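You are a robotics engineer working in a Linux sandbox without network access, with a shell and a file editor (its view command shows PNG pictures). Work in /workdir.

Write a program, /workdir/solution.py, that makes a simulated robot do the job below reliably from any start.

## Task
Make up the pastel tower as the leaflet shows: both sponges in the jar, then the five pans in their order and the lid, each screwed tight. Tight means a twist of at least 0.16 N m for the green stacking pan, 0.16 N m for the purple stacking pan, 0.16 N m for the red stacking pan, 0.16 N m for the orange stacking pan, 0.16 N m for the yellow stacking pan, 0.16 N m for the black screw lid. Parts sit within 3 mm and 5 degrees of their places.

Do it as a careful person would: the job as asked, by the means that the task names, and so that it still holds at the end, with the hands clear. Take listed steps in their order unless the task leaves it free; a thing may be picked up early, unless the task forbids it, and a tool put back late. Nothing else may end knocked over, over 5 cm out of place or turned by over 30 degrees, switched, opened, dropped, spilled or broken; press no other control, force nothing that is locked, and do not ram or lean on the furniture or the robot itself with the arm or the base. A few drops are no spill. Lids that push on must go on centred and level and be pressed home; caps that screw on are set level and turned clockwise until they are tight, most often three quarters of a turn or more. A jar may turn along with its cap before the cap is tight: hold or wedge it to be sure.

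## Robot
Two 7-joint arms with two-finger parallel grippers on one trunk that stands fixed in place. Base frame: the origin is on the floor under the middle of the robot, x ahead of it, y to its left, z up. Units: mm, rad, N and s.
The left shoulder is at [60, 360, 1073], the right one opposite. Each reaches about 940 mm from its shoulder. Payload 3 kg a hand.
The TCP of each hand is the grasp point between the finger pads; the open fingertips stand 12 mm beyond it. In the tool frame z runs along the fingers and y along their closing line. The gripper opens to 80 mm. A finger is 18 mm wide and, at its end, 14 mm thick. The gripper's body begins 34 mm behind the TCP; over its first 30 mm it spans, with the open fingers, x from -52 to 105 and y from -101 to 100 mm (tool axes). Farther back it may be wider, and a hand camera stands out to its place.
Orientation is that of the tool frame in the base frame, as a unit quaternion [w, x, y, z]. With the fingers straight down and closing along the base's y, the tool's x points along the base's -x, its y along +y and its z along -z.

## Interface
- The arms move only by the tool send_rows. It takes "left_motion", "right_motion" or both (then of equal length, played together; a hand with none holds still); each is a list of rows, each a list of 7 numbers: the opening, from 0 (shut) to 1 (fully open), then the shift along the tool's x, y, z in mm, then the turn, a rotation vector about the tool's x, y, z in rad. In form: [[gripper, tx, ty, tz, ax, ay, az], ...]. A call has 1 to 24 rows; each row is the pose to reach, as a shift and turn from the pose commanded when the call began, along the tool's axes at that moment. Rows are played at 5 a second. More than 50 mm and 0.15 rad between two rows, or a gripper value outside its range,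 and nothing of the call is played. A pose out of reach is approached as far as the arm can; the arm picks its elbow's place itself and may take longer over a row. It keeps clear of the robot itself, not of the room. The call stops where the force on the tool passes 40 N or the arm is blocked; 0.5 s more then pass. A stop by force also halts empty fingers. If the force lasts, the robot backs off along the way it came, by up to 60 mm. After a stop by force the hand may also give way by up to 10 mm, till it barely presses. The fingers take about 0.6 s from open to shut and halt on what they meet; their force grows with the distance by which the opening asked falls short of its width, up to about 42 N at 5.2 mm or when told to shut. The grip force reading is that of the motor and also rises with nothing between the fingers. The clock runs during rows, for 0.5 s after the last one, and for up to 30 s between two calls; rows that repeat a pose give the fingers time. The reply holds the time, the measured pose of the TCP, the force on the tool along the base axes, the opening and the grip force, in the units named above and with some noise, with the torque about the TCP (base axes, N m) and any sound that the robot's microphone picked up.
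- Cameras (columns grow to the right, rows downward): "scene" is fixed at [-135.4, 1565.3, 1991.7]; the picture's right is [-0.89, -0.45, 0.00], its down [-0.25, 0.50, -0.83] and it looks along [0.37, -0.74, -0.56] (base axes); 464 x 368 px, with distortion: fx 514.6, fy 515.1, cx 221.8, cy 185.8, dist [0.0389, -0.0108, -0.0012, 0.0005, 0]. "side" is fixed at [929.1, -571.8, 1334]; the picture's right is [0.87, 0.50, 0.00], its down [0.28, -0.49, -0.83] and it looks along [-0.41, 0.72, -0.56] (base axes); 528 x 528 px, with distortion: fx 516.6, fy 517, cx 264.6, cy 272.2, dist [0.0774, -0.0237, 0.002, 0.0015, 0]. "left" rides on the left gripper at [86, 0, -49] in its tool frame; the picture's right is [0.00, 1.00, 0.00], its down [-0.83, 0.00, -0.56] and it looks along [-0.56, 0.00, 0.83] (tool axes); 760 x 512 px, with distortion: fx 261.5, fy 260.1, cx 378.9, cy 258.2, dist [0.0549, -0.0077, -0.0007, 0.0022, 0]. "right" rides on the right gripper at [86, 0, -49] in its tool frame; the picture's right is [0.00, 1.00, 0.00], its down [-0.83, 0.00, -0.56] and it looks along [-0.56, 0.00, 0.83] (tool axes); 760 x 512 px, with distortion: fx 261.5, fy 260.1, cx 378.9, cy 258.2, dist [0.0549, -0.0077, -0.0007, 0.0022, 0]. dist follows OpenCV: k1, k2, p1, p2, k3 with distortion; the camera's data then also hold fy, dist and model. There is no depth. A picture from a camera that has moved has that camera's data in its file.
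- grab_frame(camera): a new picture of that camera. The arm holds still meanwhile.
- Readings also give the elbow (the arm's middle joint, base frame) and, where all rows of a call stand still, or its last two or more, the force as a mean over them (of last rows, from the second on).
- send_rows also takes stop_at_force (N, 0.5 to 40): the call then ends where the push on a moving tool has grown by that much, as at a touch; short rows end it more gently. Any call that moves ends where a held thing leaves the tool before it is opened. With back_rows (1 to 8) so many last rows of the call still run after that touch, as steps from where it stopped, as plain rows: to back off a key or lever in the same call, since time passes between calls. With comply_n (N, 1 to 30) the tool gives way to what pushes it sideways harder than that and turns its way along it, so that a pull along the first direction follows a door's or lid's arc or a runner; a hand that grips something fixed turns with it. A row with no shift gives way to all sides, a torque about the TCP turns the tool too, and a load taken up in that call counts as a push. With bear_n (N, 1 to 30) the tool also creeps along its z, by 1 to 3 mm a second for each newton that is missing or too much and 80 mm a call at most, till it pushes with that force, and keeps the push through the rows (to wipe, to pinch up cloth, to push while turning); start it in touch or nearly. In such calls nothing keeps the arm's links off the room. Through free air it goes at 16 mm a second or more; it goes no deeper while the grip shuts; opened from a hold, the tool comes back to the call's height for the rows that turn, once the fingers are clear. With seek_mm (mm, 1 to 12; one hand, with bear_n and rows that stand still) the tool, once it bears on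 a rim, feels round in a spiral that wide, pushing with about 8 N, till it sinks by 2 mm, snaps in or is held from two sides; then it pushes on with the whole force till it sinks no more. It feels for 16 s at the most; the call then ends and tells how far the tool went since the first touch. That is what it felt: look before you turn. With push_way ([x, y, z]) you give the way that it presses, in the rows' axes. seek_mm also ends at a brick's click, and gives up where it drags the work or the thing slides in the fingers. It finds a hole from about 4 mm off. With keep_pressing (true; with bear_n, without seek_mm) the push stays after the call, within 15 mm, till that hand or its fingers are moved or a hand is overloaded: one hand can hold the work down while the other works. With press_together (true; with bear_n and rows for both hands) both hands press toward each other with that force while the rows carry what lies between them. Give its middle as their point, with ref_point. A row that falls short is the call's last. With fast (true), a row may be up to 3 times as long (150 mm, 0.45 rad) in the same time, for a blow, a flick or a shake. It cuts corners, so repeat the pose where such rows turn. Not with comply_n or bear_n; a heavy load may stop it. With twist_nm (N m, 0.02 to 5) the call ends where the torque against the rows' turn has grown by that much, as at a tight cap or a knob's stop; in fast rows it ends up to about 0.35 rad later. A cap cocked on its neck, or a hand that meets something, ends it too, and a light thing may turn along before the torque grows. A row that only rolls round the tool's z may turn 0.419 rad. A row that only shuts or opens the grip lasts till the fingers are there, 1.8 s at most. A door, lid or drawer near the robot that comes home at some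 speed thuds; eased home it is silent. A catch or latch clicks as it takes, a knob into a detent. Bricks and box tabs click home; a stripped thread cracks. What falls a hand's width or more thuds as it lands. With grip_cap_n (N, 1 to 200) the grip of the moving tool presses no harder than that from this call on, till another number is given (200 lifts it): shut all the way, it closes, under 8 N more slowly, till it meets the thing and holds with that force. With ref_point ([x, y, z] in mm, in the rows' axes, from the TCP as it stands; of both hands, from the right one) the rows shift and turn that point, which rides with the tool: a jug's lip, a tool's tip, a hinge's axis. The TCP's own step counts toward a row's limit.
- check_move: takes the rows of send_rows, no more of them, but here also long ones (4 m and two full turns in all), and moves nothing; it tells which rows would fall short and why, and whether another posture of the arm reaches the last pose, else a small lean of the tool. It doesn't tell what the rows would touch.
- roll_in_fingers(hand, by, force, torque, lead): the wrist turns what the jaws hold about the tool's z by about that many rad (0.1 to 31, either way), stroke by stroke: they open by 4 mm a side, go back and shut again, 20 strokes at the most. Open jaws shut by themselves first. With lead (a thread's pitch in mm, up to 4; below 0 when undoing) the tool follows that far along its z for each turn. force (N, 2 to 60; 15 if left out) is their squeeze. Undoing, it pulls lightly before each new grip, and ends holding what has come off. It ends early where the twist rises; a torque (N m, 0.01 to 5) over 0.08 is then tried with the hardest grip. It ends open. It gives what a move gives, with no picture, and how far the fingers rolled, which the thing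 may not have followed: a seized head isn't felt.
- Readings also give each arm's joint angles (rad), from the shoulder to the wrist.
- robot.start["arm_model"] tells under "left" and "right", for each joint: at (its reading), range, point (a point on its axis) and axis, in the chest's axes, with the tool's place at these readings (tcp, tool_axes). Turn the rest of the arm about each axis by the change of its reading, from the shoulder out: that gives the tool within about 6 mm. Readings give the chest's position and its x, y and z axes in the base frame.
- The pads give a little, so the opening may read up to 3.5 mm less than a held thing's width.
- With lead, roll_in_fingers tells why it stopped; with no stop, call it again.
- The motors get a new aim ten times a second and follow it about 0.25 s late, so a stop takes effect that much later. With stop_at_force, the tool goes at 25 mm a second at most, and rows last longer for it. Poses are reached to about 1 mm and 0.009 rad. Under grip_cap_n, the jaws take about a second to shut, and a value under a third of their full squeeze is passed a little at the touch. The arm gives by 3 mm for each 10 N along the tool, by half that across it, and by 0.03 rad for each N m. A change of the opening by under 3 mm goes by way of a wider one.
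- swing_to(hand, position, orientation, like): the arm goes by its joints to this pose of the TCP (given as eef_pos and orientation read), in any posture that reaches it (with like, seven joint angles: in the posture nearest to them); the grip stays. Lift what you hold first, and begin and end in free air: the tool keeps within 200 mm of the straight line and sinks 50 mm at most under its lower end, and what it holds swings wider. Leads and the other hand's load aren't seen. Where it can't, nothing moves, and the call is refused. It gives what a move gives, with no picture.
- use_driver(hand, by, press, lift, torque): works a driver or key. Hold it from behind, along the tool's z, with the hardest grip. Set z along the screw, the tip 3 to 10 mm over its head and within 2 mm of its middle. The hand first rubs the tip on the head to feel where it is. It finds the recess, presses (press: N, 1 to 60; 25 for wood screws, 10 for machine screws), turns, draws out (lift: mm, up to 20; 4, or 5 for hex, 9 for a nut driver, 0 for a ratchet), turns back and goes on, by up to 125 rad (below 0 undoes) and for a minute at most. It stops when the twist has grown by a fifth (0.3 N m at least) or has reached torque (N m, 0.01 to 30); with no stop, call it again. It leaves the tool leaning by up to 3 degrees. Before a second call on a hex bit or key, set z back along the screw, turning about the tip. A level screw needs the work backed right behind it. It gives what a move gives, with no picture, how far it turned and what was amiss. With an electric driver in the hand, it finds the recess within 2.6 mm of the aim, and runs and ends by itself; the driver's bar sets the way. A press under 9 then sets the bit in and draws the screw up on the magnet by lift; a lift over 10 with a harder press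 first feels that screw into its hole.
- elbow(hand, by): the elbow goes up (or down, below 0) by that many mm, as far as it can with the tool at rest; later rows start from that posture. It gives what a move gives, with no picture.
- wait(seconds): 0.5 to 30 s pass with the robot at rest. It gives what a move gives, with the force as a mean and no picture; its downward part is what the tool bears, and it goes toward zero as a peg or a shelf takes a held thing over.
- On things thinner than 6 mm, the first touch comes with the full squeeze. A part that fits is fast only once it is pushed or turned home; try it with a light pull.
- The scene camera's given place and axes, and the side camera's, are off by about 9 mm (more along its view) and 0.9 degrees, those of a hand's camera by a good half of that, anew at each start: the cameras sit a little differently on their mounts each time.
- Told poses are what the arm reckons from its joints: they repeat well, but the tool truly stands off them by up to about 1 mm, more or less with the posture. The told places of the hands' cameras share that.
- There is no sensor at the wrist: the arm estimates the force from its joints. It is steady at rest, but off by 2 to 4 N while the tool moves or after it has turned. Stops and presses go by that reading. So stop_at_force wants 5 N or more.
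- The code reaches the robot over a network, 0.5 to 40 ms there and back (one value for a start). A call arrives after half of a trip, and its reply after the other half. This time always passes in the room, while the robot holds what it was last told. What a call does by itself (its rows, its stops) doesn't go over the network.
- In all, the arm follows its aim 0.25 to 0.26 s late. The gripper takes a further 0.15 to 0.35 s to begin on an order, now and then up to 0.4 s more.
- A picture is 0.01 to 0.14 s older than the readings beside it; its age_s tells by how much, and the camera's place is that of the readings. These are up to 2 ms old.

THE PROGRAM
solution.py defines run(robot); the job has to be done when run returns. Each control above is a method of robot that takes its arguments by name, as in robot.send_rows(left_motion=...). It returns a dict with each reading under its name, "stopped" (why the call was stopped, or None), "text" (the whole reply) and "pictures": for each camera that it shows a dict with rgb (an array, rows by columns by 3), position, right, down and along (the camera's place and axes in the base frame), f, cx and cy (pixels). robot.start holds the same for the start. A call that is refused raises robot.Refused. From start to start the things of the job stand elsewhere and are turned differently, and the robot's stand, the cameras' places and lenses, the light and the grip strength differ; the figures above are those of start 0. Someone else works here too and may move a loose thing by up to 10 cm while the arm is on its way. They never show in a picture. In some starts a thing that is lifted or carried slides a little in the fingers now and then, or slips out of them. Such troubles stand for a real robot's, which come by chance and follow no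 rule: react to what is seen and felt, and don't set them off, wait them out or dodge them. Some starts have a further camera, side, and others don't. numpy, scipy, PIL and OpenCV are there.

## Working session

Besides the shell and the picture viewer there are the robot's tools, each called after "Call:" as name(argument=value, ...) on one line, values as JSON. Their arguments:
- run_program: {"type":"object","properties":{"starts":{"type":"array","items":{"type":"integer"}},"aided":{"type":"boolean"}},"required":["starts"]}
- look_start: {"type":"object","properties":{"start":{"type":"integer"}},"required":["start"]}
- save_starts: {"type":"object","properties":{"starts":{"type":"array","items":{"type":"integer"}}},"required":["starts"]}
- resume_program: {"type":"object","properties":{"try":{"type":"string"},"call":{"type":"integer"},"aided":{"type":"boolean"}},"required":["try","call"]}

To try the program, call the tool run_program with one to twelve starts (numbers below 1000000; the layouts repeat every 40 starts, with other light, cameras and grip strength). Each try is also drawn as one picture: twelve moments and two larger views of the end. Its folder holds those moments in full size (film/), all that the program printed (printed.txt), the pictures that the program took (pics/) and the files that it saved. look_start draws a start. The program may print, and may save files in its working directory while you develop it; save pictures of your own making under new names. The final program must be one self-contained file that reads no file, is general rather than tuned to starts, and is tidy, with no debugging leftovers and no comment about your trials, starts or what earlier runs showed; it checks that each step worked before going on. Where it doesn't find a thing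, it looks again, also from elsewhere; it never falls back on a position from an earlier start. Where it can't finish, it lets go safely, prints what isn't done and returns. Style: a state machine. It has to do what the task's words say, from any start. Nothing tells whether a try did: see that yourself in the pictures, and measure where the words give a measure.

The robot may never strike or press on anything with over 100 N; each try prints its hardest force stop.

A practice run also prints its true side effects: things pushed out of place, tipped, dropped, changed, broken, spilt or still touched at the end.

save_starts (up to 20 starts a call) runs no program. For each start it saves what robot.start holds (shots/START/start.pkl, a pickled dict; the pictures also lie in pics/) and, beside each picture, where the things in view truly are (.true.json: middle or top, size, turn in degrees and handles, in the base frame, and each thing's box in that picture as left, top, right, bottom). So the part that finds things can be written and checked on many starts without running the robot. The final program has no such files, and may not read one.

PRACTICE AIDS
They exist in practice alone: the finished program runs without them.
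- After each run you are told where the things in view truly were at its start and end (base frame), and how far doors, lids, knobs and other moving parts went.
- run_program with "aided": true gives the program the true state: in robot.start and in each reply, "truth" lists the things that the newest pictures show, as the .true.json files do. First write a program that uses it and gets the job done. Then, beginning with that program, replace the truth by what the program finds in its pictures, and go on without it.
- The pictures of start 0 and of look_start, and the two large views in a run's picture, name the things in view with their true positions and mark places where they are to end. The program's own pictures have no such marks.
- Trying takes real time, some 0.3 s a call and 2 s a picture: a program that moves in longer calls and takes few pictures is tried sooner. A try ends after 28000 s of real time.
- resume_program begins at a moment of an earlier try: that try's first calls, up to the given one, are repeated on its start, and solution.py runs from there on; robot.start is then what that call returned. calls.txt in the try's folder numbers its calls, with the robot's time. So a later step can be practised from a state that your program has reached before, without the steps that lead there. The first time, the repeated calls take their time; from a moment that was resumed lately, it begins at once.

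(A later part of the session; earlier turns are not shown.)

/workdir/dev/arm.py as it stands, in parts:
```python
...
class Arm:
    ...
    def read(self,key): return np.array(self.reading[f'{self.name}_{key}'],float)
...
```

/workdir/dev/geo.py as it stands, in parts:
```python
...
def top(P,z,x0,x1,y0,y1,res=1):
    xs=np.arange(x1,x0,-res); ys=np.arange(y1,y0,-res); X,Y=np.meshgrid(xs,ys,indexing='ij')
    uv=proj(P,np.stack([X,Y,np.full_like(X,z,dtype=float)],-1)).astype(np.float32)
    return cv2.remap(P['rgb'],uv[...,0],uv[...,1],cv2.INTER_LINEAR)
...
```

View /workdir/v/a.png

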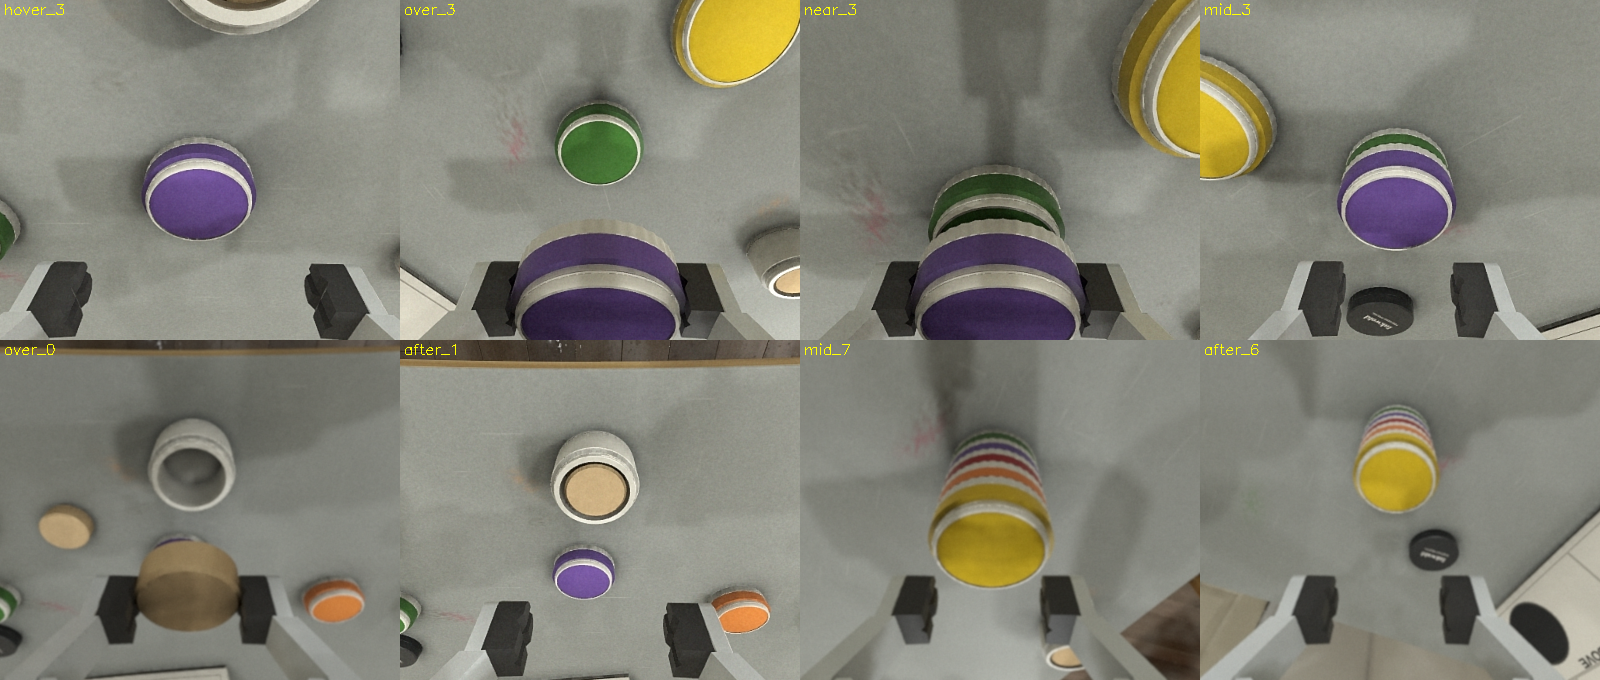

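```bash
cd /workdir; cat > dev/o1.py <<'E'
import sys; sys.path.insert(0,'dev')
from geo import *
rows=[]
for s in map(int,sys.argv[1:]):
    ims=[]
    for h in('left','right'):
        for k in range(3):
            d=pickle.load(open(f'runs/012_start{s}/survey_{h}_{k}.pkl','rb'))
            im=top(d['pic'],745,300,1100,-550,550,2.2)[:,:,::-1].copy(); cv2.putText(im,f'{s} {h}{k}',(3,14),0,0.5,(0,255,255),1); ims.append(im)
    rows+= [np.hstack(ims[:3]),np.hstack(ims[3:])]
cv2.imwrite('v/a.png',np.vstack(rows))
E
python dev/o1.py 7 9
```

```text
(no output)
```

View /workdir/v/a.png

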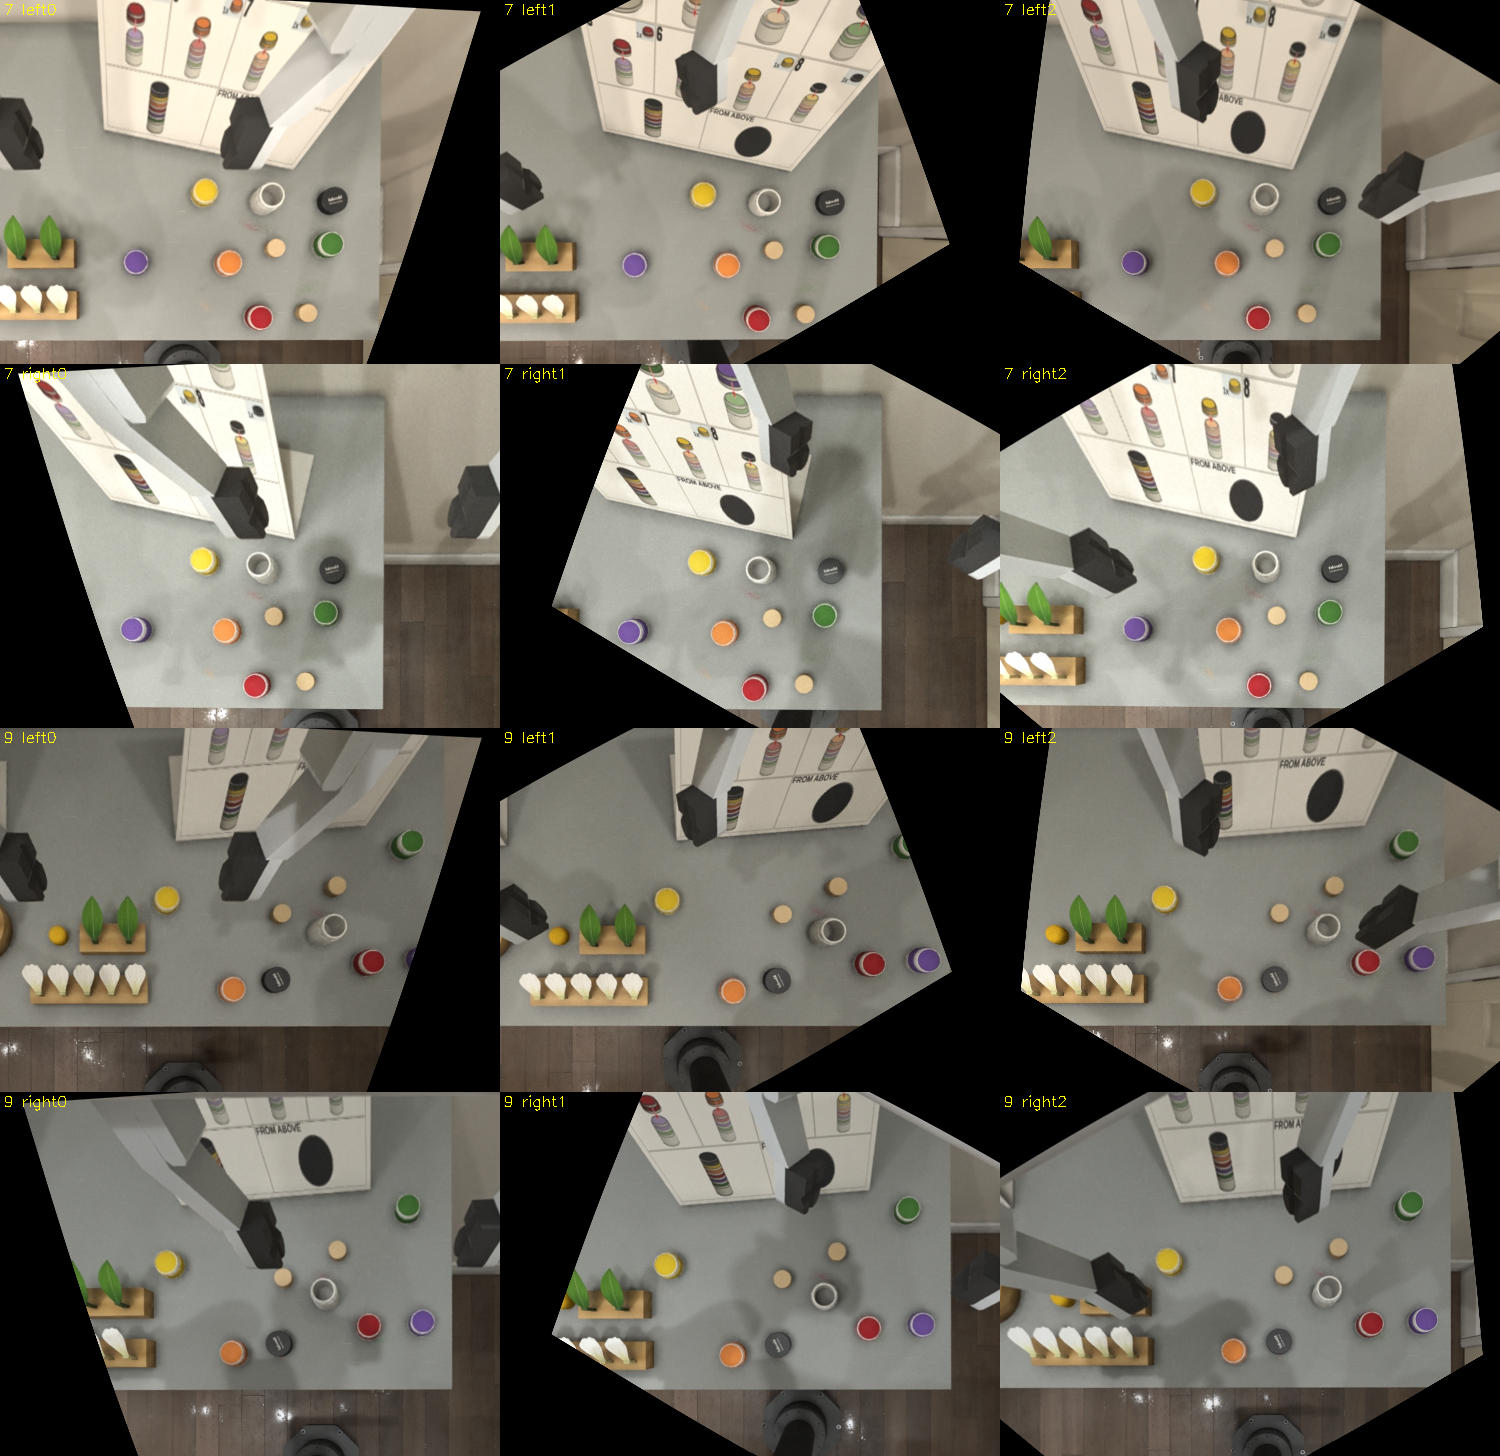

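```bash
cd /workdir; cat > dev/c1.py <<'E'
import sys; sys.path.insert(0,'dev')
from geo import *
np.set_printoptions(precision=2,suppress=True,linewidth=200)
KEYS=('stacking','sponge','screw lid')
S={}
for s in range(12):
  for h in('left','right'):
    ds=[pickle.load(open(f'runs/012_start{s}/survey_{h}_{k}.pkl','rb')) for k in range(3)]
    px=np.concatenate([top(d['pic'],740,560,800,-220,220,8).reshape(-1,3) for d in ds]); px=px[px.sum(1)>0]; w=np.median(px,0)
    print(s,h,w,end=' | ')
    for d in ds:
        P=d['pic']
        for t in d['truth']:
            if not any(k in t['name'] for k in KEYS): continue
            c=t['centre']; im=top(P,t['foot_top_z'][1],c[0]-9,c[0]+9,c[1]-9,c[1]+9,1).reshape(-1,3).astype(float)
            L=np.log((np.median(im,0)+4)/(w+4)); S.setdefault(t['name'],[]).append([L.mean(),L[0]-L[1],L[1]-L[2]])
  print()
for k,v in S.items():
    v=np.array(v); print(k,len(v),np.percentile(v,[5,50,95],axis=0).T.tolist().__repr__()[:0],*[np.percentile(v[:,i],[4,25,50,75,96]) for i in range(3)])
print({k:v for k,v in P.items() if k!='rgb'})
E
python dev/c1.py
python - <<'E'
import pickle,cv2,numpy as np,glob
ims=[]
for f in ['0/hover_0_sponge','0/held_7_yellow','0/hover_4_round','1/hover_*black','1/held_*black','2/hover_*sponge']:
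    f=glob.glob(f'/workdir/runs/012_start{f}.pkl')
    if not f: continue
    d=pickle.load(open(f[0],'rb')); im=d['pic']['rgb'][:,:,::-1]
    im=im[300:512,270:490] if 'held' in f[0] else im[180:392,270:490]
    im=cv2.resize(im,None,fx=2.4,fy=2.4,interpolation=cv2.INTER_CUBIC); cv2.putText(im,f[0][-28:],(3,14),0,0.5,(0,255,255),1); ims.append(im)
while len(ims)<6: ims.append(ims[0]*0)
cv2.imwrite('/workdir/v/a.png',np.vstack([np.hstack(ims[:3]),np.hstack(ims[3:])]))
E
```

```text
0 left [185. 173. 163.] | 0 right [136. 139. 136.] | 
1 left [144. 141. 137.] | 1 right [164. 164. 154.] | 
2 left [154. 149. 134.] | 2 right [149. 144. 129.] | 
3 left [163. 156. 142.] | 3 right [196. 194. 183.] | 
4 left [143. 140. 127.] | 4 right [159. 148. 132.] | 
5 left [117. 132. 133.] | 5 right [168. 144. 123.] | 
6 left [135. 131. 118.] | 6 right [150. 139. 122.] | 
7 left [152. 148. 134.] | 7 right [165. 166. 155.] | 
8 left [178. 177. 163.] | 8 right [163. 161. 146.] | 
9 left [131. 130. 120.] | 9 right [131. 133. 126.] | 
10 left [191. 192. 178.] | 10 right [170. 168. 153.] | 
11 left [144. 145. 135.] | 11 right [139. 141. 132.] | 
sponge jar 72  [-0.73 -0.45 -0.36 -0.25 -0.08] [0.01 0.02 0.02 0.03 0.04] [-0.    0.01  0.03  0.04  0.05]
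round tinting sponge 144  [-0.01  0.13  0.19  0.22  0.3 ] [0.04 0.12 0.14 0.15 0.16] [0.17 0.2  0.21 0.22 0.23]
green stacking pan 72  [-0.87 -0.66 -0.59 -0.53 -0.44] [-0.47 -0.46 -0.46 -0.45 -0.03] [0.05 0.65 0.66 0.67 0.69]
purple stacking pan 72  [-0.71 -0.29 -0.24 -0.18 -0.11] [0.24 0.29 0.3  0.3  0.31] [-0.67 -0.65 -0.63 -0.63 -0.5 ]
red stacking pan 72  [-0.91 -0.77 -0.7  -0.65 -0.56] [1.19 1.21 1.23 1.25 1.27] [-0.16 -0.14 -0.13 -0.12 -0.11]
orange stacking pan 72  [-0.32 -0.18 -0.11 -0.06 -0.01] [0.31 0.41 0.47 0.5  0.52] [0.31 0.54 0.58 0.59 0.61]
yellow stacking pan 72  [-0.32 -0.18 -0.11 -0.06  0.03] [0.07 0.11 0.15 0.16 0.17] [0.76 1.12 1.25 1.27 1.33]
black screw lid 72  [-1.19 -0.75 -0.59 -0.43 -0.28] [-0.01  0.01  0.01  0.02  0.04] [-0.05 -0.02 -0.01 -0.    0.02]
{'position': array([ 480.2,  -52.9, 1132.2]), 'right': array([-0.48,  0.88,  0.01]), 'down': array([0.84, 0.46, 0.29]), 'along': array([ 0.25,  0.15, -0.96]), 'f': 261.5, 'cx': 378.9, 'cy': 258.2, 'fy': 260.1, 'dist': array([ 0.05, -0.01, -0.  ,  0.  ,  0.  ]), 'model': 'radial', 'age_s': 0.016}
```

View /workdir/v/a.png

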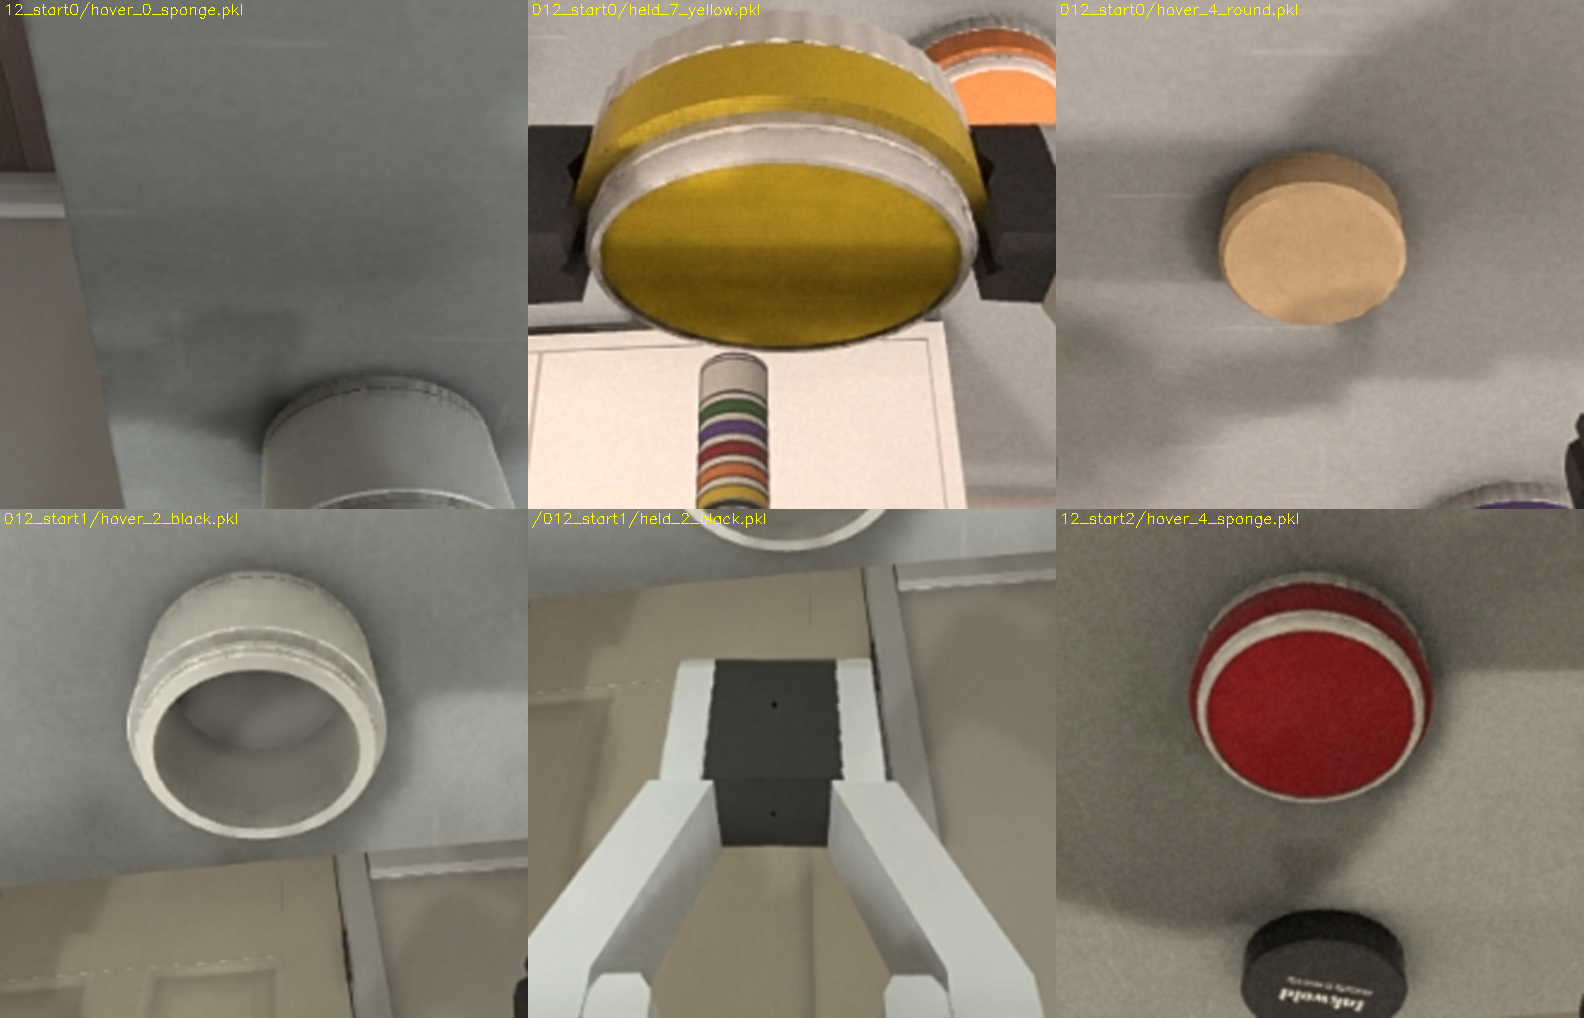

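```bash
mkdir -p /workdir/src; cd /workdir; cat > src/a_head.py <<'E'
"""Makes up the pastel tower: two sponges in the jar, five pans and the lid screwed on tight.

Lengths are in mm, angles in rad, forces in N; places are in the robot's base frame.
"""
from dataclasses import dataclass

import cv2
import numpy as np
from scipy.optimize import least_squares
from scipy.spatial.transform import Rotation

TABLE_Z = 740.0
DOWN = np.diag([-1.0, 1.0, -1.0])


@dataclass(frozen=True)
class Kind:
    """A round part: its size, its colour against the table's and the circles that show on it."""
    name: str
    radius: float
    height: float
    tint: tuple = None
    circles: tuple = ()
    solid: bool = False
    contrast: float = 0.25


def pan(colour, tint):
    return Kind(f"{colour} pan", 28.0, 19.7, tint, ((23.3, 1),))


JAR = Kind("jar", 28.0, 34.0, None, ((21.0, -1), (25.0, 1)), contrast=0.05)
SPONGE = Kind("sponge", 19.25, 14.0, (0.14, 0.21), ((19.0, 1),), solid=True)
LID = Kind("lid", 28.0, 13.0, None, ((27.7, -1),), solid=True, contrast=0.12)
PANS = (pan("green", (-0.46, 0.66)), pan("purple", (0.30, -0.63)), pan("red", (1.23, -0.13)),
        pan("orange", (0.47, 0.58)), pan("yellow", (0.15, 1.25)))
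KINDS = (JAR, SPONGE, *PANS, LID)


def turn(vector):
    return Rotation.from_rotvec(vector).as_matrix()


def at(xy, z):
    return np.array([xy[0], xy[1], z], float)


def gap(a, b):
    """Level distance between places."""
    return np.linalg.norm(np.asarray(a)[..., :2] - np.asarray(b)[..., :2], axis=-1)


def grid(low, high, step):
    """Level places from low to high, as an array of x by y by 2."""
    return np.stack(np.meshgrid(*[np.arange(a, b + step / 2, step) for a, b in zip(low, high)],
                                indexing="ij"), -1)


def lifted(xy, z):
    return np.concatenate([xy, np.full(xy.shape[:-1] + (1,), float(z))], -1)


E
cat > src/b_vision.py <<'E'
# ---------------------------------------------------------------- seeing

class Camera:
    """What is learnt about a hand's camera: its mount's error and the table's colour in it."""

    def __init__(self):
        self.mount = np.zeros(6)
        self.table_colour = None


@dataclass
class Sighting:
    """A part seen in a view: the middle of its top and how well its circles were matched."""
    kind: Kind
    view: "View"
    top: np.ndarray
    support: float

    def on_level(self, z):
        """The middle of the top, slid along the line of sight to a known height."""
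        eye = self.view.eye
        return eye + (self.top - eye) * (z - eye[2]) / (self.top[2] - eye[2])


class View:
    """A picture of a hand's camera, with the means to measure round parts in it."""

    def __init__(self, picture, camera, tcp, tool_axes, width):
        self.picture, self.camera = picture, camera
        self.told_eye = np.array(picture["position"], float)
        self.told_axes = np.column_stack([picture[key] for key in ("right", "down", "along")])
        self.rgb = cv2.GaussianBlur(picture["rgb"].astype(np.float32), (0, 0), 0.7)
        self.clear = np.ones(self.rgb.shape[:2], np.float32)
        margin = 1.5 if camera.mount.any() else 8.0
        for side in (-1, 1):
            finger = [(x * (9 + margin), side * (width / 2 + y), z)
                      for x in (-1, 1) for y, z in ((-margin, 12 + margin), (15 + margin, 12 + margin),
                                                    (-margin, -14), (10, -34), (32 + margin, -34))]
            outline = self.project(tcp + np.array(finger) @ tool_axes.T)
            cv2.fillConvexPoly(self.clear, cv2.convexHull(outline.astype(np.int32)), 0)

    @property
    def eye(self):
        return self.told_eye + self.told_axes @ self.camera.mount[:3]

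    @property
    def axes(self):
        return self.told_axes @ turn(self.camera.mount[3:])

    def project(self, points):
        local = (points - self.eye) @ self.axes
        x, y = np.moveaxis(local[..., :2] / np.maximum(local[..., 2:], 1e-3), -1, 0)
        k1, k2, p1, p2, k3 = self.picture["dist"]
        r2 = np.minimum(x * x + y * y, 4.5)
        scale = 1 + r2 * (k1 + r2 * (k2 + r2 * k3))
        u = self.picture["f"] * (x * scale + 2 * p1 * x * y + p2 * (r2 + 2 * x * x))
        v = self.picture["fy"] * (y * scale + 2 * p2 * x * y + p1 * (r2 + 2 * y * y))
        pixels = np.stack([u + self.picture["cx"], v + self.picture["cy"]], -1)
        return np.where(local[..., 2:] > 1, np.clip(pixels, -2000, 2000), -2000).astype(np.float32)

    def sample(self, image, points):
        """The image's values at a two-dimensional array of points, and which of them are in sight."""
        pixels = self.project(points)
        return (cv2.remap(image, pixels, None, cv2.INTER_LINEAR),
                cv2.remap(self.clear, pixels, None, cv2.INTER_LINEAR) > 0.99)

    def shades(self):
        """Lightness and tint of each pixel as logarithms, zero for the table's own colour."""
        level = np.log((self.rgb + 4) / (self.camera.table_colour + 4)).astype(np.float32)
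        return level.mean(-1), -np.diff(level, axis=-1)

    def channel(self, kind):
        """The image in which this kind's circles stand out."""
        lightness, tint = self.shades()
        if kind.tint is None:
            return lightness
        own = np.array(kind.tint, np.float32)
        return np.clip(tint @ own / (own @ own), -0.3, 1.3)

    def circle_points(self, kind, top):
        """Points on the kind's visible circles, their outward normals and their edges' signs."""
        angles = np.linspace(0, 2 * np.pi, 64, endpoint=False)
        normals = np.column_stack([np.cos(angles), np.sin(angles), 0 * angles])
        points = np.concatenate([top + radius * normals for radius, _ in kind.circles])
        signs = np.repeat([sign for _, sign in kind.circles], len(angles))
        normals = np.tile(normals, (len(kind.circles), 1))
        if kind.solid:
            points[np.sum(normals * (self.eye - points), axis=1) > 0, 2] -= kind.height
        return points, normals, signs

    def measure(self, kind, guess, leeway=5.0):
        """Fits the kind's circles to the picture's edges near the guessed middle of its top."""
        image = self.channel(kind)
        pixel = np.linalg.norm(guess - self.eye) / self.picture["f"]
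        span = max(0.9, 1.3 * pixel)
        points, normals, signs = self.circle_points(kind, guess)
        shifts = lifted(grid([-leeway] * 2, [leeway] * 2, 1.0).reshape(-1, 1, 2), 0)
        inner, inner_seen = self.sample(image, points + shifts - span * normals)
        outer, outer_seen = self.sample(image, points + shifts + span * normals)
        steps = np.clip((inner - outer) * signs, -kind.contrast, 3 * kind.contrast)
        top = guess + shifts[np.argmax((steps * inner_seen * outer_seen).sum(1)), 0]
        for window, give in ((2.0, 1.0), (1.5, 0.6), (1.2, 0.4), (1.2, 0.4)):
            points, normals, signs = self.circle_points(kind, top)
            offsets = np.arange(-int(5 * window) - 4, int(5 * window) + 5) * span / 4
            profile, seen = self.sample(image, points[:, None] + offsets[:, None] * normals[:, None])
            steps = (profile[:, :-8] - profile[:, 8:]) * signs[:, None]
            peak = steps.max(1)
            weights = np.maximum(steps - 0.8 * peak[:, None], 0) + 1e-9
            found = weights @ offsets[4:-4] / weights.sum(1)
            usable = seen.all(1) & (peak > kind.contrast)
            spread = np.sum(normals * (points - self.eye), axis=1) / (self.eye[2] - points[:, 2])
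            design = np.column_stack([normals[:, :2], spread])
            change, tolerance = np.zeros(3), max(give, 0.7 * pixel)
            for _ in range(5):
                weight = usable / (1 + ((found - design @ change) / tolerance) ** 2) ** 2
                change = np.linalg.solve(design.T * weight @ design + np.diag([1e-3, 1e-3, 3e-3]),
                                         design.T * weight @ found)
            top = top + change
            top[2] = min(top[2], self.eye[2] - 20)
        agreeing = usable & (np.abs(found - design @ change) < 1.5 * tolerance)
        support = agreeing.sum() / max(seen.all(1).sum(), 0.7 * len(points))
        return Sighting(kind, self, top, support * self.looks_like(kind, top))

    def looks_like(self, kind, top):
        """Whether the top at this place has the kind's colour."""
        angles = np.linspace(0, 2 * np.pi, 32, endpoint=False)
        radii = {JAR: (22.5, 23.5), LID: (19, 24)}.get(kind, (6, 14))
        points = top + np.array([[[r * np.cos(a), r * np.sin(a), 0] for a in angles] for r in radii])
        colours, seen = self.sample(self.rgb, points)
        if seen.mean() < 0.4:
            return False
        level = np.log((np.median(colours[seen], 0) + 4) / (self.camera.table_colour + 4))
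        nearest = nearest_tint(-np.diff(level))
        if kind.tint is not None:
            return TINTED[nearest] is kind
        return TINTED[nearest] is None and (level.mean() < -0.3) == (kind is LID)

    def search(self, kind, low, high, z):
        """All sightings of a kind with its top near the height z, within a level box, best first."""
        step = 2.0
        points = lifted(grid(np.subtract(low, 40), np.add(high, 40), step), z)
        lightness, tint = self.shades()
        if kind.tint is None:
            image = lightness if kind is JAR else -lightness
        else:
            image = (nearest_tint(tint) == TINTED.index(kind)).astype(np.float32)
        plan, seen = self.sample(image, points)
        radii = gap(grid([-40] * 2, [40] * 2, step), [0, 0])

        def ring_mean(inner, outer):
            ring = ((radii >= inner) & (radii <= outer)).astype(np.float32)
            weight = cv2.filter2D(seen.astype(np.float32), -1, ring)
            return cv2.filter2D(plan * seen, -1, ring) / np.maximum(weight, 0.5 * ring.sum())

        if kind is JAR:
            score = ring_mean(21.5, 25) - np.maximum(ring_mean(15, 19), ring_mean(29, 33))
        else:
            score = ring_mean(0, kind.radius - 4) - ring_mean(kind.radius + 5, kind.radius + 11)
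        score[~seen] = 0
        peaks = np.argwhere((score == cv2.dilate(score, np.ones((13, 13))))
                            & (score > (0.03 if kind is JAR else 0.2)))
        peaks = sorted(map(tuple, peaks), key=lambda peak: -score[peak])[:8]
        sightings = [self.measure(kind, points[peak], 8.0) for peak in peaks]
        return sorted((s for s in sightings if s.support > 0.55
                       and abs(s.top[2] - z) < 0.12 * (self.eye[2] - z) + 5
                       and np.all((s.on_level(z)[:2] > low) & (s.on_level(z)[:2] < high))),
                      key=lambda s: -s.support)


TINTED = (None, SPONGE, *PANS)


def nearest_tint(tint):
    """Index in TINTED of the kind whose tint is nearest; 0 is grey."""
    tints = np.array([(0, 0)] + [kind.tint for kind in TINTED[1:]], np.float32)
    return np.argmin(np.sum((tint[..., None, :] - tints) ** 2, -1), -1)


E
cat > dev/vt.py <<'E'
import pickle,glob,time,sys
for f in ('a_head','b_vision'): exec(open(f'/workdir/src/{f}.py').read())
np.set_printoptions(precision=2,suppress=True,linewidth=200)
KN={'sponge jar':JAR,'round tinting sponge':SPONGE,'black screw lid':LID,**{k.name.split()[0]+' stacking pan':k for k in PANS}}
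def load(f,cams):
    d=pickle.load(open(f,'rb')); r=d['read']; P=d['pic']
    h=min((h for h in('left','right') if h+'_eef_pos' in r),key=lambda h:np.linalg.norm(np.array(r[h+'_eef_pos'])-P['position']))
    R=Rotation.from_quat(np.roll(r[h+'_orientation'],-1)).as_matrix()
    v=View(P,cams[h],np.array(r[h+'_eef_pos']),R,r[h+'_gripper_width']); v.hand=h; v.tcp=np.array(r[h+'_eef_pos']); v.R=R
    v.truth=[(KN[t['name']],at(t['centre'],t['foot_top_z'][1]),t['tilt']) for t in (d['truth'] or []) if t['name'] in KN]
    return v
def cameras(s):
    cams={h:Camera() for h in('left','right')}
    vs=[load(f,cams) for f in sorted(glob.glob(f'runs/012_start{s}/survey*.pkl'))]
    for h in cams:
        px=[]
        for v in vs:
            if v.hand==h:
                c,ok=v.sample(v.rgb,lifted(grid([560,-220],[800,220],8),TABLE_Z)); px.append(c[ok])
        cams[h].table_colour=np.median(np.concatenate(px),0)
    return cams,vs
E
cat > dev/t1.py <<'E'
exec(open('dev/vt.py').read())
from collections import Counter
C=Counter(); t0=time.time()
for s in range(12):
    cams,vs=cameras(s)
    for i,v in enumerate(vs):
        for k in KINDS:
            z=TABLE_Z+k.height
            S=v.search(k,(330,-520),(980,520),z); T=[p for kk,p,_ in v.truth if kk is k]
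            for p in T:
                m=[q for q in S if gap(q.on_level(z),p)<16]
                vis=v.sample(v.clear,p[None,None])[1][0,0]
                C[k.name,'hit' if m else 'miss' if vis else 'hid']+=1
                if not m and vis:
                    q=v.measure(k,p,12); print('miss',s,i,k.name,p,q.top-p,round(q.support,2))
            for q in S:
                if not any(gap(q.on_level(z),p)<16 for p in T): C[k.name,'false']+=1; print('false',s,i,k.name,q.on_level(z),q.top[2],round(q.support,2))
print(sorted(C.items())); print(time.time()-t0)
E
timeout 550 python dev/t1.py | tail -70
```

```text
false 8 4 jar [602.36  43.26 774.  ] 776.1254628711521 0.8
false 8 5 jar [567.93 -45.44 774.  ] 771.8777791356443 1.0
false 8 5 jar [438.8  -13.33 774.  ] 774.0374633734499 1.0
false 8 5 jar [599.49  47.46 774.  ] 772.2906552984874 0.97
false 9 0 jar [ 578.48 -235.3   774.  ] 783.5548481009679 0.79
false 9 0 jar [ 824.87 -315.33  774.  ] 773.7457311844234 0.69
false 9 1 jar [ 582.6  -241.37  774.  ] 791.2305551379375 0.88
false 9 1 jar [ 590.18 -354.8   774.  ] 794.2223757498906 0.83
miss 9 2 green pan [ 842. -338.  759.] [ 43.27 -44.13 -49.15] 0.98
miss 9 2 lid [549. -55. 753.] [-2.63  4.1   4.3 ] 1.0
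false 9 3 jar [ 586.37 -369.71  774.  ] 778.7728480832593 0.99
false 9 3 jar [ 824.33 -340.    774.  ] 773.2751122607818 0.7
miss 9 4 jar [ 654. -158.  774.] [-3.75 -5.31 -7.4 ] 0.53
false 9 4 jar [ 582.06 -255.06  774.  ] 777.4572831646102 1.0
false 9 4 jar [ 589.69 -365.95  774.  ] 780.845529846815 0.97
false 9 4 jar [ 828.37 -336.2   774.  ] 778.7948119988414 0.83
miss 9 4 lid [549. -55. 753.] [-3.02 -8.56  6.79] 1.0
false 9 5 jar [ 583.55 -251.09  774.  ] 778.5965017529159 0.91
false 9 5 jar [ 591.47 -361.95  774.  ] 781.9963936515692 0.89
false 9 5 jar [ 829.46 -332.7   774.  ] 778.8052847376165 0.71
false 9 5 sponge [959.25  63.04 754.  ] 761.0710610839566 0.66
false 9 5 sponge [515.89 453.26 754.  ] 740.3526055646598 0.59
miss 10 0 jar [ 690. -133.  774.] [-7.84 18.84  6.64] 0.54
false 10 0 jar [428.75  53.58 774.  ] 780.9152309179211 0.95
false 10 0 jar [505.44 -90.32 774.  ] 781.2634872097404 0.84
false 10 0 jar [ 631.53 -301.47  774.  ] 769.3375780963205 0.7
false 10 1 jar [428.15  47.63 774.  ] 782.7940250662582 0.88
false 10 1 jar [505.22 -97.28 774.  ] 785.3881501875968 0.86
false 10 1 jar [ 632.46 -310.52  774.  ] 779.9072100960085 0.71
false 10 1 yellow pan [542.19 470.01 759.7 ] 717.0078073723499 0.77
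miss 10 2 jar [ 690. -133.  774.] [  9.5    5.6  -12.01] 0.52
false 10 2 jar [510.3  -96.75 774.  ] 778.1103793490314 1.0
false 10 2 jar [433.94  46.85 774.  ] 776.6480263824255 1.0
false 10 3 jar [ 495.15 -118.85  774.  ] 773.4479854035907 1.0
false 10 3 jar [420.83  24.76 774.  ] 778.9468875281575 0.89
false 10 3 jar [ 618.   -329.76  774.  ] 770.802253830493 0.81
miss 10 3 sponge [548.   7. 754.] [-10.28   2.35 -10.39] 1.0
false 10 3 lid [ 810.95 -136.94  753.  ] 805.0806190046042 0.61
false 10 4 jar [ 502.36 -109.55  774.  ] 777.374200205834 1.0
false 10 4 jar [426.56  35.16 774.  ] 783.5354528743783 0.8
false 10 4 orange pan [960.82  71.65 759.7 ] 721.9608045660763 0.56
miss 10 4 lid [ 600. -190.  753.] [-10.34   6.27  14.74] 1.0
false 10 4 lid [ 804.62 -138.93  753.  ] 751.5524263723978 0.67
false 10 5 jar [ 497.26 -114.03  774.  ] 775.4395665266619 1.0
false 10 5 jar [ 620.48 -324.93  774.  ] 777.6279967869854 0.84
miss 10 5 yellow pan [711.  78. 759.] [  6.29   3.04 -36.17] 1.0
false 10 5 yellow pan [695.91  69.01 759.7 ] 722.8603260170953 1.0
false 10 5 yellow pan [695.91  69.   759.7 ] 722.8543501032352 1.0
false 10 5 yellow pan [695.91  69.01 759.7 ] 722.8709617003009 1.0
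false 10 5 yellow pan [695.91  69.01 759.7 ] 722.8809601044444 1.0
false 10 5 yellow pan [695.91  69.01 759.7 ] 722.8643215316633 1.0
miss 10 5 lid [ 600. -190.  753.] [-10.72  -5.18  -6.44] 1.0
false 11 0 jar [661.76 137.67 774.  ] 784.7674227727136 0.96
false 11 0 jar [ 614.27 -209.55  774.  ] 793.4866713363575 0.79
false 11 1 jar [667.24 136.76 774.  ] 783.3292563694686 1.0
false 11 1 jar [721.15 -60.83 774.  ] 790.8043890881935 0.93
false 11 1 jar [ 618.75 -212.06  774.  ] 797.6445970621801 0.89
false 11 2 jar [660.61 131.93 774.  ] 781.1723988216188 1.0
false 11 2 jar [713.41 -62.98 774.  ] 780.7298539732252 0.9
false 11 3 jar [651.69 118.48 774.  ] 769.8177685641474 0.76
miss 11 3 red pan [ 618. -215.  759.] [ 16.79  -1.33 -60.55] 1.0
false 11 4 jar [710.29 -68.14 774.  ] 771.3628680104118 0.91
false 11 4 jar [657.23 126.22 774.  ] 780.595171525596 0.88
miss 11 4 red pan [ 618. -215.  759.] [ -4.49  -6.73 -58.11] 1.0
false 11 5 jar [ 609.95 -212.64  774.  ] 771.0856693636764 0.9
false 11 5 jar [654.93 123.84 774.  ] 769.0023429737554 0.78
false 11 5 jar [707.99 -67.44 774.  ] 765.2701901498015 0.75
miss 11 5 green pan [722. -62. 759.] [ 26.76  -7.89 -49.02] 1.0
[(('green pan', 'false'), 2), (('green pan', 'hid'), 16), (('green pan', 'hit'), 54), (('green pan', 'miss'), 2), (('jar', 'false'), 164), (('jar', 'hid'), 10), (('jar', 'hit'), 56), (('jar', 'miss'), 6), (('lid', 'false'), 3), (('lid', 'hid'), 12), (('lid', 'hit'), 51), (('lid', 'miss'), 9), (('orange pan', 'false'), 3), (('orange pan', 'hid'), 11), (('orange pan', 'hit'), 59), (('orange pan', 'miss'), 2), (('purple pan', 'false'), 1), (('purple pan', 'hid'), 5), (('purple pan', 'hit'), 66), (('purple pan', 'miss'), 1), (('red pan', 'false'), 2), (('red pan', 'hid'), 5), (('red pan', 'hit'), 64), (('red pan',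 'miss'), 3), (('sponge', 'false'), 9), (('sponge', 'hid'), 15), (('sponge', 'hit'), 121), (('sponge', 'miss'), 8), (('yellow pan', 'false'), 18), (('yellow pan', 'hid'), 9), (('yellow pan', 'hit'), 60), (('yellow pan', 'miss'), 3)]
87.65697145462036
```

```bash
cd /workdir; python - <<'E'
s=open('src/b_vision.py').read()
s=s.replace('''            change, tolerance = np.zeros(3), max(give, 0.7 * pixel)
            for _ in range(5):
                weight = usable / (1 + ((found - design @ change) / tolerance) ** 2) ** 2
                change = np.linalg.solve(design.T * weight @ design + np.diag([1e-3, 1e-3, 3e-3]),
                                         design.T * weight @ found)
            top = top + change
            top[2] = min(top[2], self.eye[2] - 20)
''','''            change, tolerance = np.zeros(3), max(give, 0.9 * pixel)
            for _ in range(5):
                weight = usable / (1 + ((found - design @ change) / tolerance) ** 2) ** 2
                change = np.linalg.solve(design.T * weight @ design + prior,
                                         design.T * weight @ found + prior @ (at(top, guess[2]) - top))
            top = top + change
''')
s=s.replace('''        points, normals, signs = self.circle_points(kind, guess)
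        shifts''','''        prior = np.diag([1e-3, 1e-3, pixel ** 4])
        points, normals, signs = self.circle_points(kind, guess)
        shifts''')
a=s.index('    def shades(self)'); b=s.index('    def channel(')
s=s[:a]+'''    @cached_property
    def shades(self):
        """Each pixel's lightness, tint and nearest kind; lightness and tint are zero for the table."""
        level = np.log((self.rgb + 4) / (self.camera.table_colour + 4)).astype(np.float32)
        tint = -np.diff(level, axis=-1)
        return level.mean(-1), tint, nearest_tint(tint)

'''+s[b:]
s=s.replace("lightness, tint = self.shades()\n        if kind.tint is None:\n            return lightness","lightness, tint, _ = self.shades\n        if kind.tint is None:\n            return lightness")
a=s.index('    def looks_like('); b=s.index('TINTED = (')
s=s[:a]+'''    def ring_shade(self, top, radii):
        """The lightness of a level ring and the kind whose tint it has; None for grey."""
        angles = np.linspace(0, 2 * np.pi, 32, endpoint=False)
        points = top + np.array([[[r * np.cos(a), r * np.sin(a), 0] for a in angles] for r in radii])
        (lightness, _), (tint, seen) = (self.sample(image, points) for image in self.shades[:2])
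        if not seen.any():
            return 0.0, None
        return np.median(lightness[seen]), TINTED[nearest_tint(np.median(tint[seen], 0))]

    def looks_like(self, kind, top):
        """Whether the top at this place has the kind's colours."""
        lightness, tinted = self.ring_shade(top, (6, 12, 15))
        if kind is JAR:
            rim, rim_tinted = self.ring_shade(top, (22.5, 23.5))
            return tinted in (None, SPONGE) and rim_tinted is None and rim > -0.4 and lightness > -1.1
        if kind is LID:
            lightness, tinted = self.ring_shade(top, (18, 21, 24))
            return tinted is None and lightness < -0.25
        return tinted is kind

    def search(self, kind, low, high, z):
        """All sightings of a kind with its top near the height z, within a level box, best first."""
        step = 2.0
        points = lifted(grid(np.subtract(low, 40), np.add(high, 40), step), z)
        lightness, _, nearest = self.shades
        if kind.tint is None:
            image = lightness if kind is JAR else -lightness
        else:
            image = (nearest == TINTED.index(kind)).astype(np.float32)
        plan, seen = self.sample(image, points)
        around = grid([-40] * 2, [40] * 2, step)
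        radii = gap(around, [0, 0])
        quarters = [around @ way >= 0.7 * radii for way in ([1, 0], [0, 1], [-1, 0], [0, -1])]

        def ring_mean(inner, outer, part=True):
            ring = ((radii >= inner) & (radii <= outer) & part).astype(np.float32)
            weight = cv2.filter2D(seen.astype(np.float32), -1, ring)
            return cv2.filter2D(plan * seen, -1, ring) / np.maximum(weight, 0.3 * ring.sum())

        if kind is JAR:
            score = np.min([ring_mean(21.5, 25, q) - ring_mean(14, 19, q) for q in quarters], 0)
        else:
            beyond = [ring_mean(kind.radius + 5, kind.radius + 11, q) for q in quarters]
            score = ring_mean(kind.radius - 16, kind.radius - 4) - np.sort(beyond, 0)[-2:].mean(0)
        score[~seen] = 0
        sightings = []
        for _ in range(14 if kind is JAR else 6):
            peak = np.unravel_index(np.argmax(score), score.shape)
            if score[peak] < 0.8 * kind.contrast:
                break
            score[gap(points, points[peak]) < 30] = 0
            sighting = self.measure(kind, points[peak], 6.0)
            place = sighting.on_level(z)[:2]
            if sighting.support > 0.55 and np.all((place > low) & (place < high)):
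                sightings.append(sighting)
        return sorted(sightings, key=lambda sighting: -sighting.support)


'''+s[b:]
open('src/b_vision.py','w').write(s)
s=open('src/a_head.py').read()
s=s.replace("from dataclasses import dataclass\n","from dataclasses import dataclass\nfrom functools import cached_property\n")
open('src/a_head.py','w').write(s)
E
timeout 550 python dev/t1.py | tail -90
```

```text
false 4 0 red pan [ 528.01 -252.45  759.7 ] 759.6674165743802 0.64
miss 4 0 lid [ 725. -164.  753.] [ 2.51 17.19 -0.01] 0.56
false 4 0 lid [ 727.54 -146.8   753.  ] 752.990629383189 0.56
miss 4 1 green pan [737. -60. 759.] [-1.64  9.9  -0.05] 0.55
miss 4 1 red pan [ 523. -272.  759.] [ 6.49 12.45 -0.04] 0.69
false 4 1 red pan [ 527.56 -255.48  759.7 ] 759.6555615598738 0.69
miss 4 1 orange pan [607.  10. 759.] [ 2.72  6.68 -0.08] 0.56
miss 4 1 yellow pan [656. 103. 759.] [ 1.59  5.05 -0.08] 0.47
miss 4 2 green pan [737. -60. 759.] [ 4.47  2.94 -0.07] 0.5
miss 4 2 purple pan [538. -86. 759.] [ 7.97  2.43 -0.11] 0.53
miss 4 2 orange pan [607.  10. 759.] [ 5.69  0.97 -0.13] 0.56
miss 4 2 yellow pan [656. 103. 759.] [ 4.97  0.53 -0.1 ] 0.52
false 4 3 sponge [606.44 343.41 754.  ] 753.999454069017 0.6
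miss 4 3 red pan [ 523. -272.  759.] [-0.65  2.42 -0.1 ] 0.55
miss 4 4 red pan [ 523. -272.  759.] [ 1.91  1.73 -0.09] 0.59
false 4 5 sponge [897.64  11.25 754.  ] 754.0021945004714 0.6
miss 4 5 yellow pan [656. 103. 759.] [-0.85  3.42 -0.09] 0.53
false 5 0 green pan [618.85 447.16 759.7 ] 759.6812765623847 0.59
false 5 1 green pan [610.98 378.58 759.7 ] 759.6841208330902 0.6
false 5 3 sponge [603.54 336.89 754.  ] 754.0004269833012 0.62
miss 5 3 green pan [ 647. -172.  759.] [ 0.19 -5.74 -0.08] 0.55
miss 5 3 red pan [ 503. -270.  759.] [ 0.89 -6.4  -0.09] 0.5
false 5 4 sponge [841.02  43.75 754.  ] 754.0036055095519 0.6
miss 5 4 green pan [ 647. -172.  759.] [-4.57 -2.33 -0.09] 0.56
miss 5 4 red pan [ 503. -270.  759.] [-4.32 -5.45 -0.08] 0.55
miss 5 4 lid [611. -48. 753.] [-3.59 -6.28  0.22] 1.0
false 5 5 sponge [879.85  37.45 754.  ] 754.0160070083361 0.67
miss 5 5 yellow pan [708.   2. 759.] [ 2.2  -5.16 -0.08] 0.5
false 5 5 lid [888.95  38.43 753.  ] 752.9383912252074 0.56
false 6 0 sponge [967.29 144.84 754.  ] 753.9888318270508 0.67
miss 6 0 red pan [521. 155. 759.] [-2.92  0.21 -0.08] 0.48
miss 6 0 yellow pan [709. 200. 759.] [-3.7  -2.18 -0.06] 0.5
miss 6 1 green pan [670. -38. 759.] [-3.17 -1.13 -0.06] 0.53
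miss 6 1 red pan [521. 155. 759.] [-7.43  1.58 -0.08] 0.45
miss 6 1 orange pan [671.  79. 759.] [-4.04 -1.78 -0.09] 0.53
miss 6 1 yellow pan [709. 200. 759.] [-1.53  0.12 -0.07] 0.45
false 6 1 lid [941.11 -78.55 753.  ] 752.9994641119501 0.58
miss 6 2 green pan [670. -38. 759.] [-0.46  3.49 -0.08] 0.47
miss 6 2 purple pan [504. -28. 759.] [-1.32  2.49 -0.12] 0.48
miss 6 2 red pan [521. 155. 759.] [ 0.42  5.62 -0.11] 0.47
miss 6 2 yellow pan [709. 200. 759.] [ 0.65  2.02 -0.07] 0.5
false 6 4 sponge [545.64 388.29 754.  ] 754.0028264693166 0.62
false 6 5 sponge [966.25 182.29 754.  ] 754.0020515639727 0.61
miss 6 5 green pan [670. -38. 759.] [-1.07  5.22 -0.1 ] 0.5
miss 6 5 red pan [521. 155. 759.] [ 2.11  3.05 -0.1 ] 0.55
false 7 0 sponge [875.99 202.6  754.  ] 754.0136266314837 0.67
false 7 1 green pan [561.34 438.89 759.7 ] 759.6905470075976 0.64
false 7 1 green pan [561.75 515.02 759.7 ] 759.7016925999825 0.56
false 7 1 lid [785.71   4.56 753.  ] 753.0078244076445 0.59
false 7 2 sponge [940.97 -88.77 754.  ] 753.9562476114578 0.77
false 8 0 sponge [948.3  265.62 754.  ] 753.9722061757967 0.69
false 8 0 sponge [821.6  193.98 754.  ] 753.9930758441226 0.56
false 8 1 green pan [553.17 481.03 759.7 ] 759.6873062716741 0.6
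false 8 2 lid [833.81 223.71 753.  ] 752.996033191339 0.58
miss 8 3 red pan [573. -46. 759.] [-1.86  0.74 -0.07] 0.52
miss 8 4 red pan [573. -46. 759.] [-5.26  1.7  -0.08] 0.53
false 8 5 sponge [824.92 238.97 754.  ] 753.9907836318472 0.61
miss 8 5 green pan [608.  52. 759.] [-2.28  2.03 -0.1 ] 0.5
miss 8 5 red pan [573. -46. 759.] [ 1.04  1.16 -0.12] 0.48
miss 8 5 yellow pan [672. 148. 759.] [-2.93  2.37 -0.07] 0.48
miss 9 0 yellow pan [723. 183. 759.] [-1.97  2.74 -0.06] 0.53
false 9 0 yellow pan [641.47 412.93 759.7 ] 759.6878881884154 0.56
false 9 1 purple pan [ 590.76 -351.8   759.7 ] 759.7089262053129 0.58
miss 9 1 yellow pan [723. 183. 759.] [-2.11  0.99 -0.09] 0.56
false 9 2 yellow pan [640.51 410.37 759.7 ] 759.6908954501986 0.64
miss 9 3 red pan [ 586. -253.  759.] [-0.41 -6.67 -0.09] 0.52
false 9 4 sponge [915.18  67.76 754.  ] 754.0251450097355 0.68
miss 9 4 red pan [ 586. -253.  759.] [-2.46 -6.12 -0.09] 0.55
false 9 5 sponge [958.63  63.02 754.  ] 754.0071771521187 0.69
miss 9 5 yellow pan [723. 183. 759.] [ 1.49 -6.32 -0.06] 0.55
false 10 1 sponge [ 551.67 -401.43  754.  ] 754.0021253821071 0.58
miss 10 1 yellow pan [711.  78. 759.] [-4.71  6.05 -0.08] 0.56
false 10 1 yellow pan [545.48 470.89 759.7 ] 759.6763246714497 0.64
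false 10 2 yellow pan [544.75 469.22 759.7 ] 759.6891293114977 0.58
miss 10 3 green pan [ 639. -335.  759.] [-12.37   1.25  -0.07] 0.52
miss 10 4 lid [ 600. -190.  753.] [-10.4    5.82   0.28] 1.0
false 10 4 lid [ 804.62 -138.81  753.  ] 753.0034376851954 0.69
false 10 5 sponge [859.11  65.92 754.  ] 753.9901499226772 0.61
miss 10 5 yellow pan [711.  78. 759.] [-13.29  -6.76  -0.08] 0.58
false 10 5 yellow pan [541.52 440.94 759.7 ] 759.7028669956666 0.62
miss 11 3 red pan [ 618. -215.  759.] [-2.98 -4.32 -0.07] 0.42
miss 11 3 yellow pan [615. -46. 759.] [-4.02 -5.4  -0.06] 0.48
miss 11 4 green pan [722. -62. 759.] [-4.85 -0.76 -0.07] 0.48
miss 11 4 red pan [ 618. -215.  759.] [-5.67 -3.9  -0.07] 0.42
miss 11 4 yellow pan [615. -46. 759.] [-5.29 -0.06 -0.07] 0.48
miss 11 5 purple pan [667. 139. 759.] [-2.17 -7.12 -0.08] 0.56
miss 11 5 red pan [ 618. -215.  759.] [-0.06 -4.35 -0.09] 0.52
miss 11 5 yellow pan [615. -46. 759.] [-1.11 -4.92 -0.1 ] 0.44
[(('green pan', 'false'), 7), (('green pan', 'hid'), 16), (('green pan', 'hit'), 44), (('green pan', 'miss'), 12), (('jar', 'hid'), 10), (('jar', 'hit'), 61), (('jar', 'miss'), 1), (('lid', 'false'), 7), (('lid', 'hid'), 11), (('lid', 'hit'), 57), (('lid', 'miss'), 4), (('orange pan', 'false'), 2), (('orange pan', 'hid'), 10), (('orange pan', 'hit'), 56), (('orange pan', 'miss'), 6), (('purple pan', 'false'), 2), (('purple pan', 'hid'), 4), (('purple pan', 'hit'), 62), (('purple pan', 'miss'), 6), (('red pan', 'false'), 2), (('red pan', 'hid'), 4), (('red pan', 'hit'), 48), (('red pan', 'miss'), 20), (('sponge', 'false'), 21), (('sponge', 'hid'), 14), (('sponge', 'hit'), 128), (('sponge', 'miss'), 2), (('yellow pan', 'false'), 10), (('yellow pan', 'hid'), 9), (('yellow pan', 'hit'), 40), (('yellow pan', 'miss'), 23)]
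82.53741693496704
```

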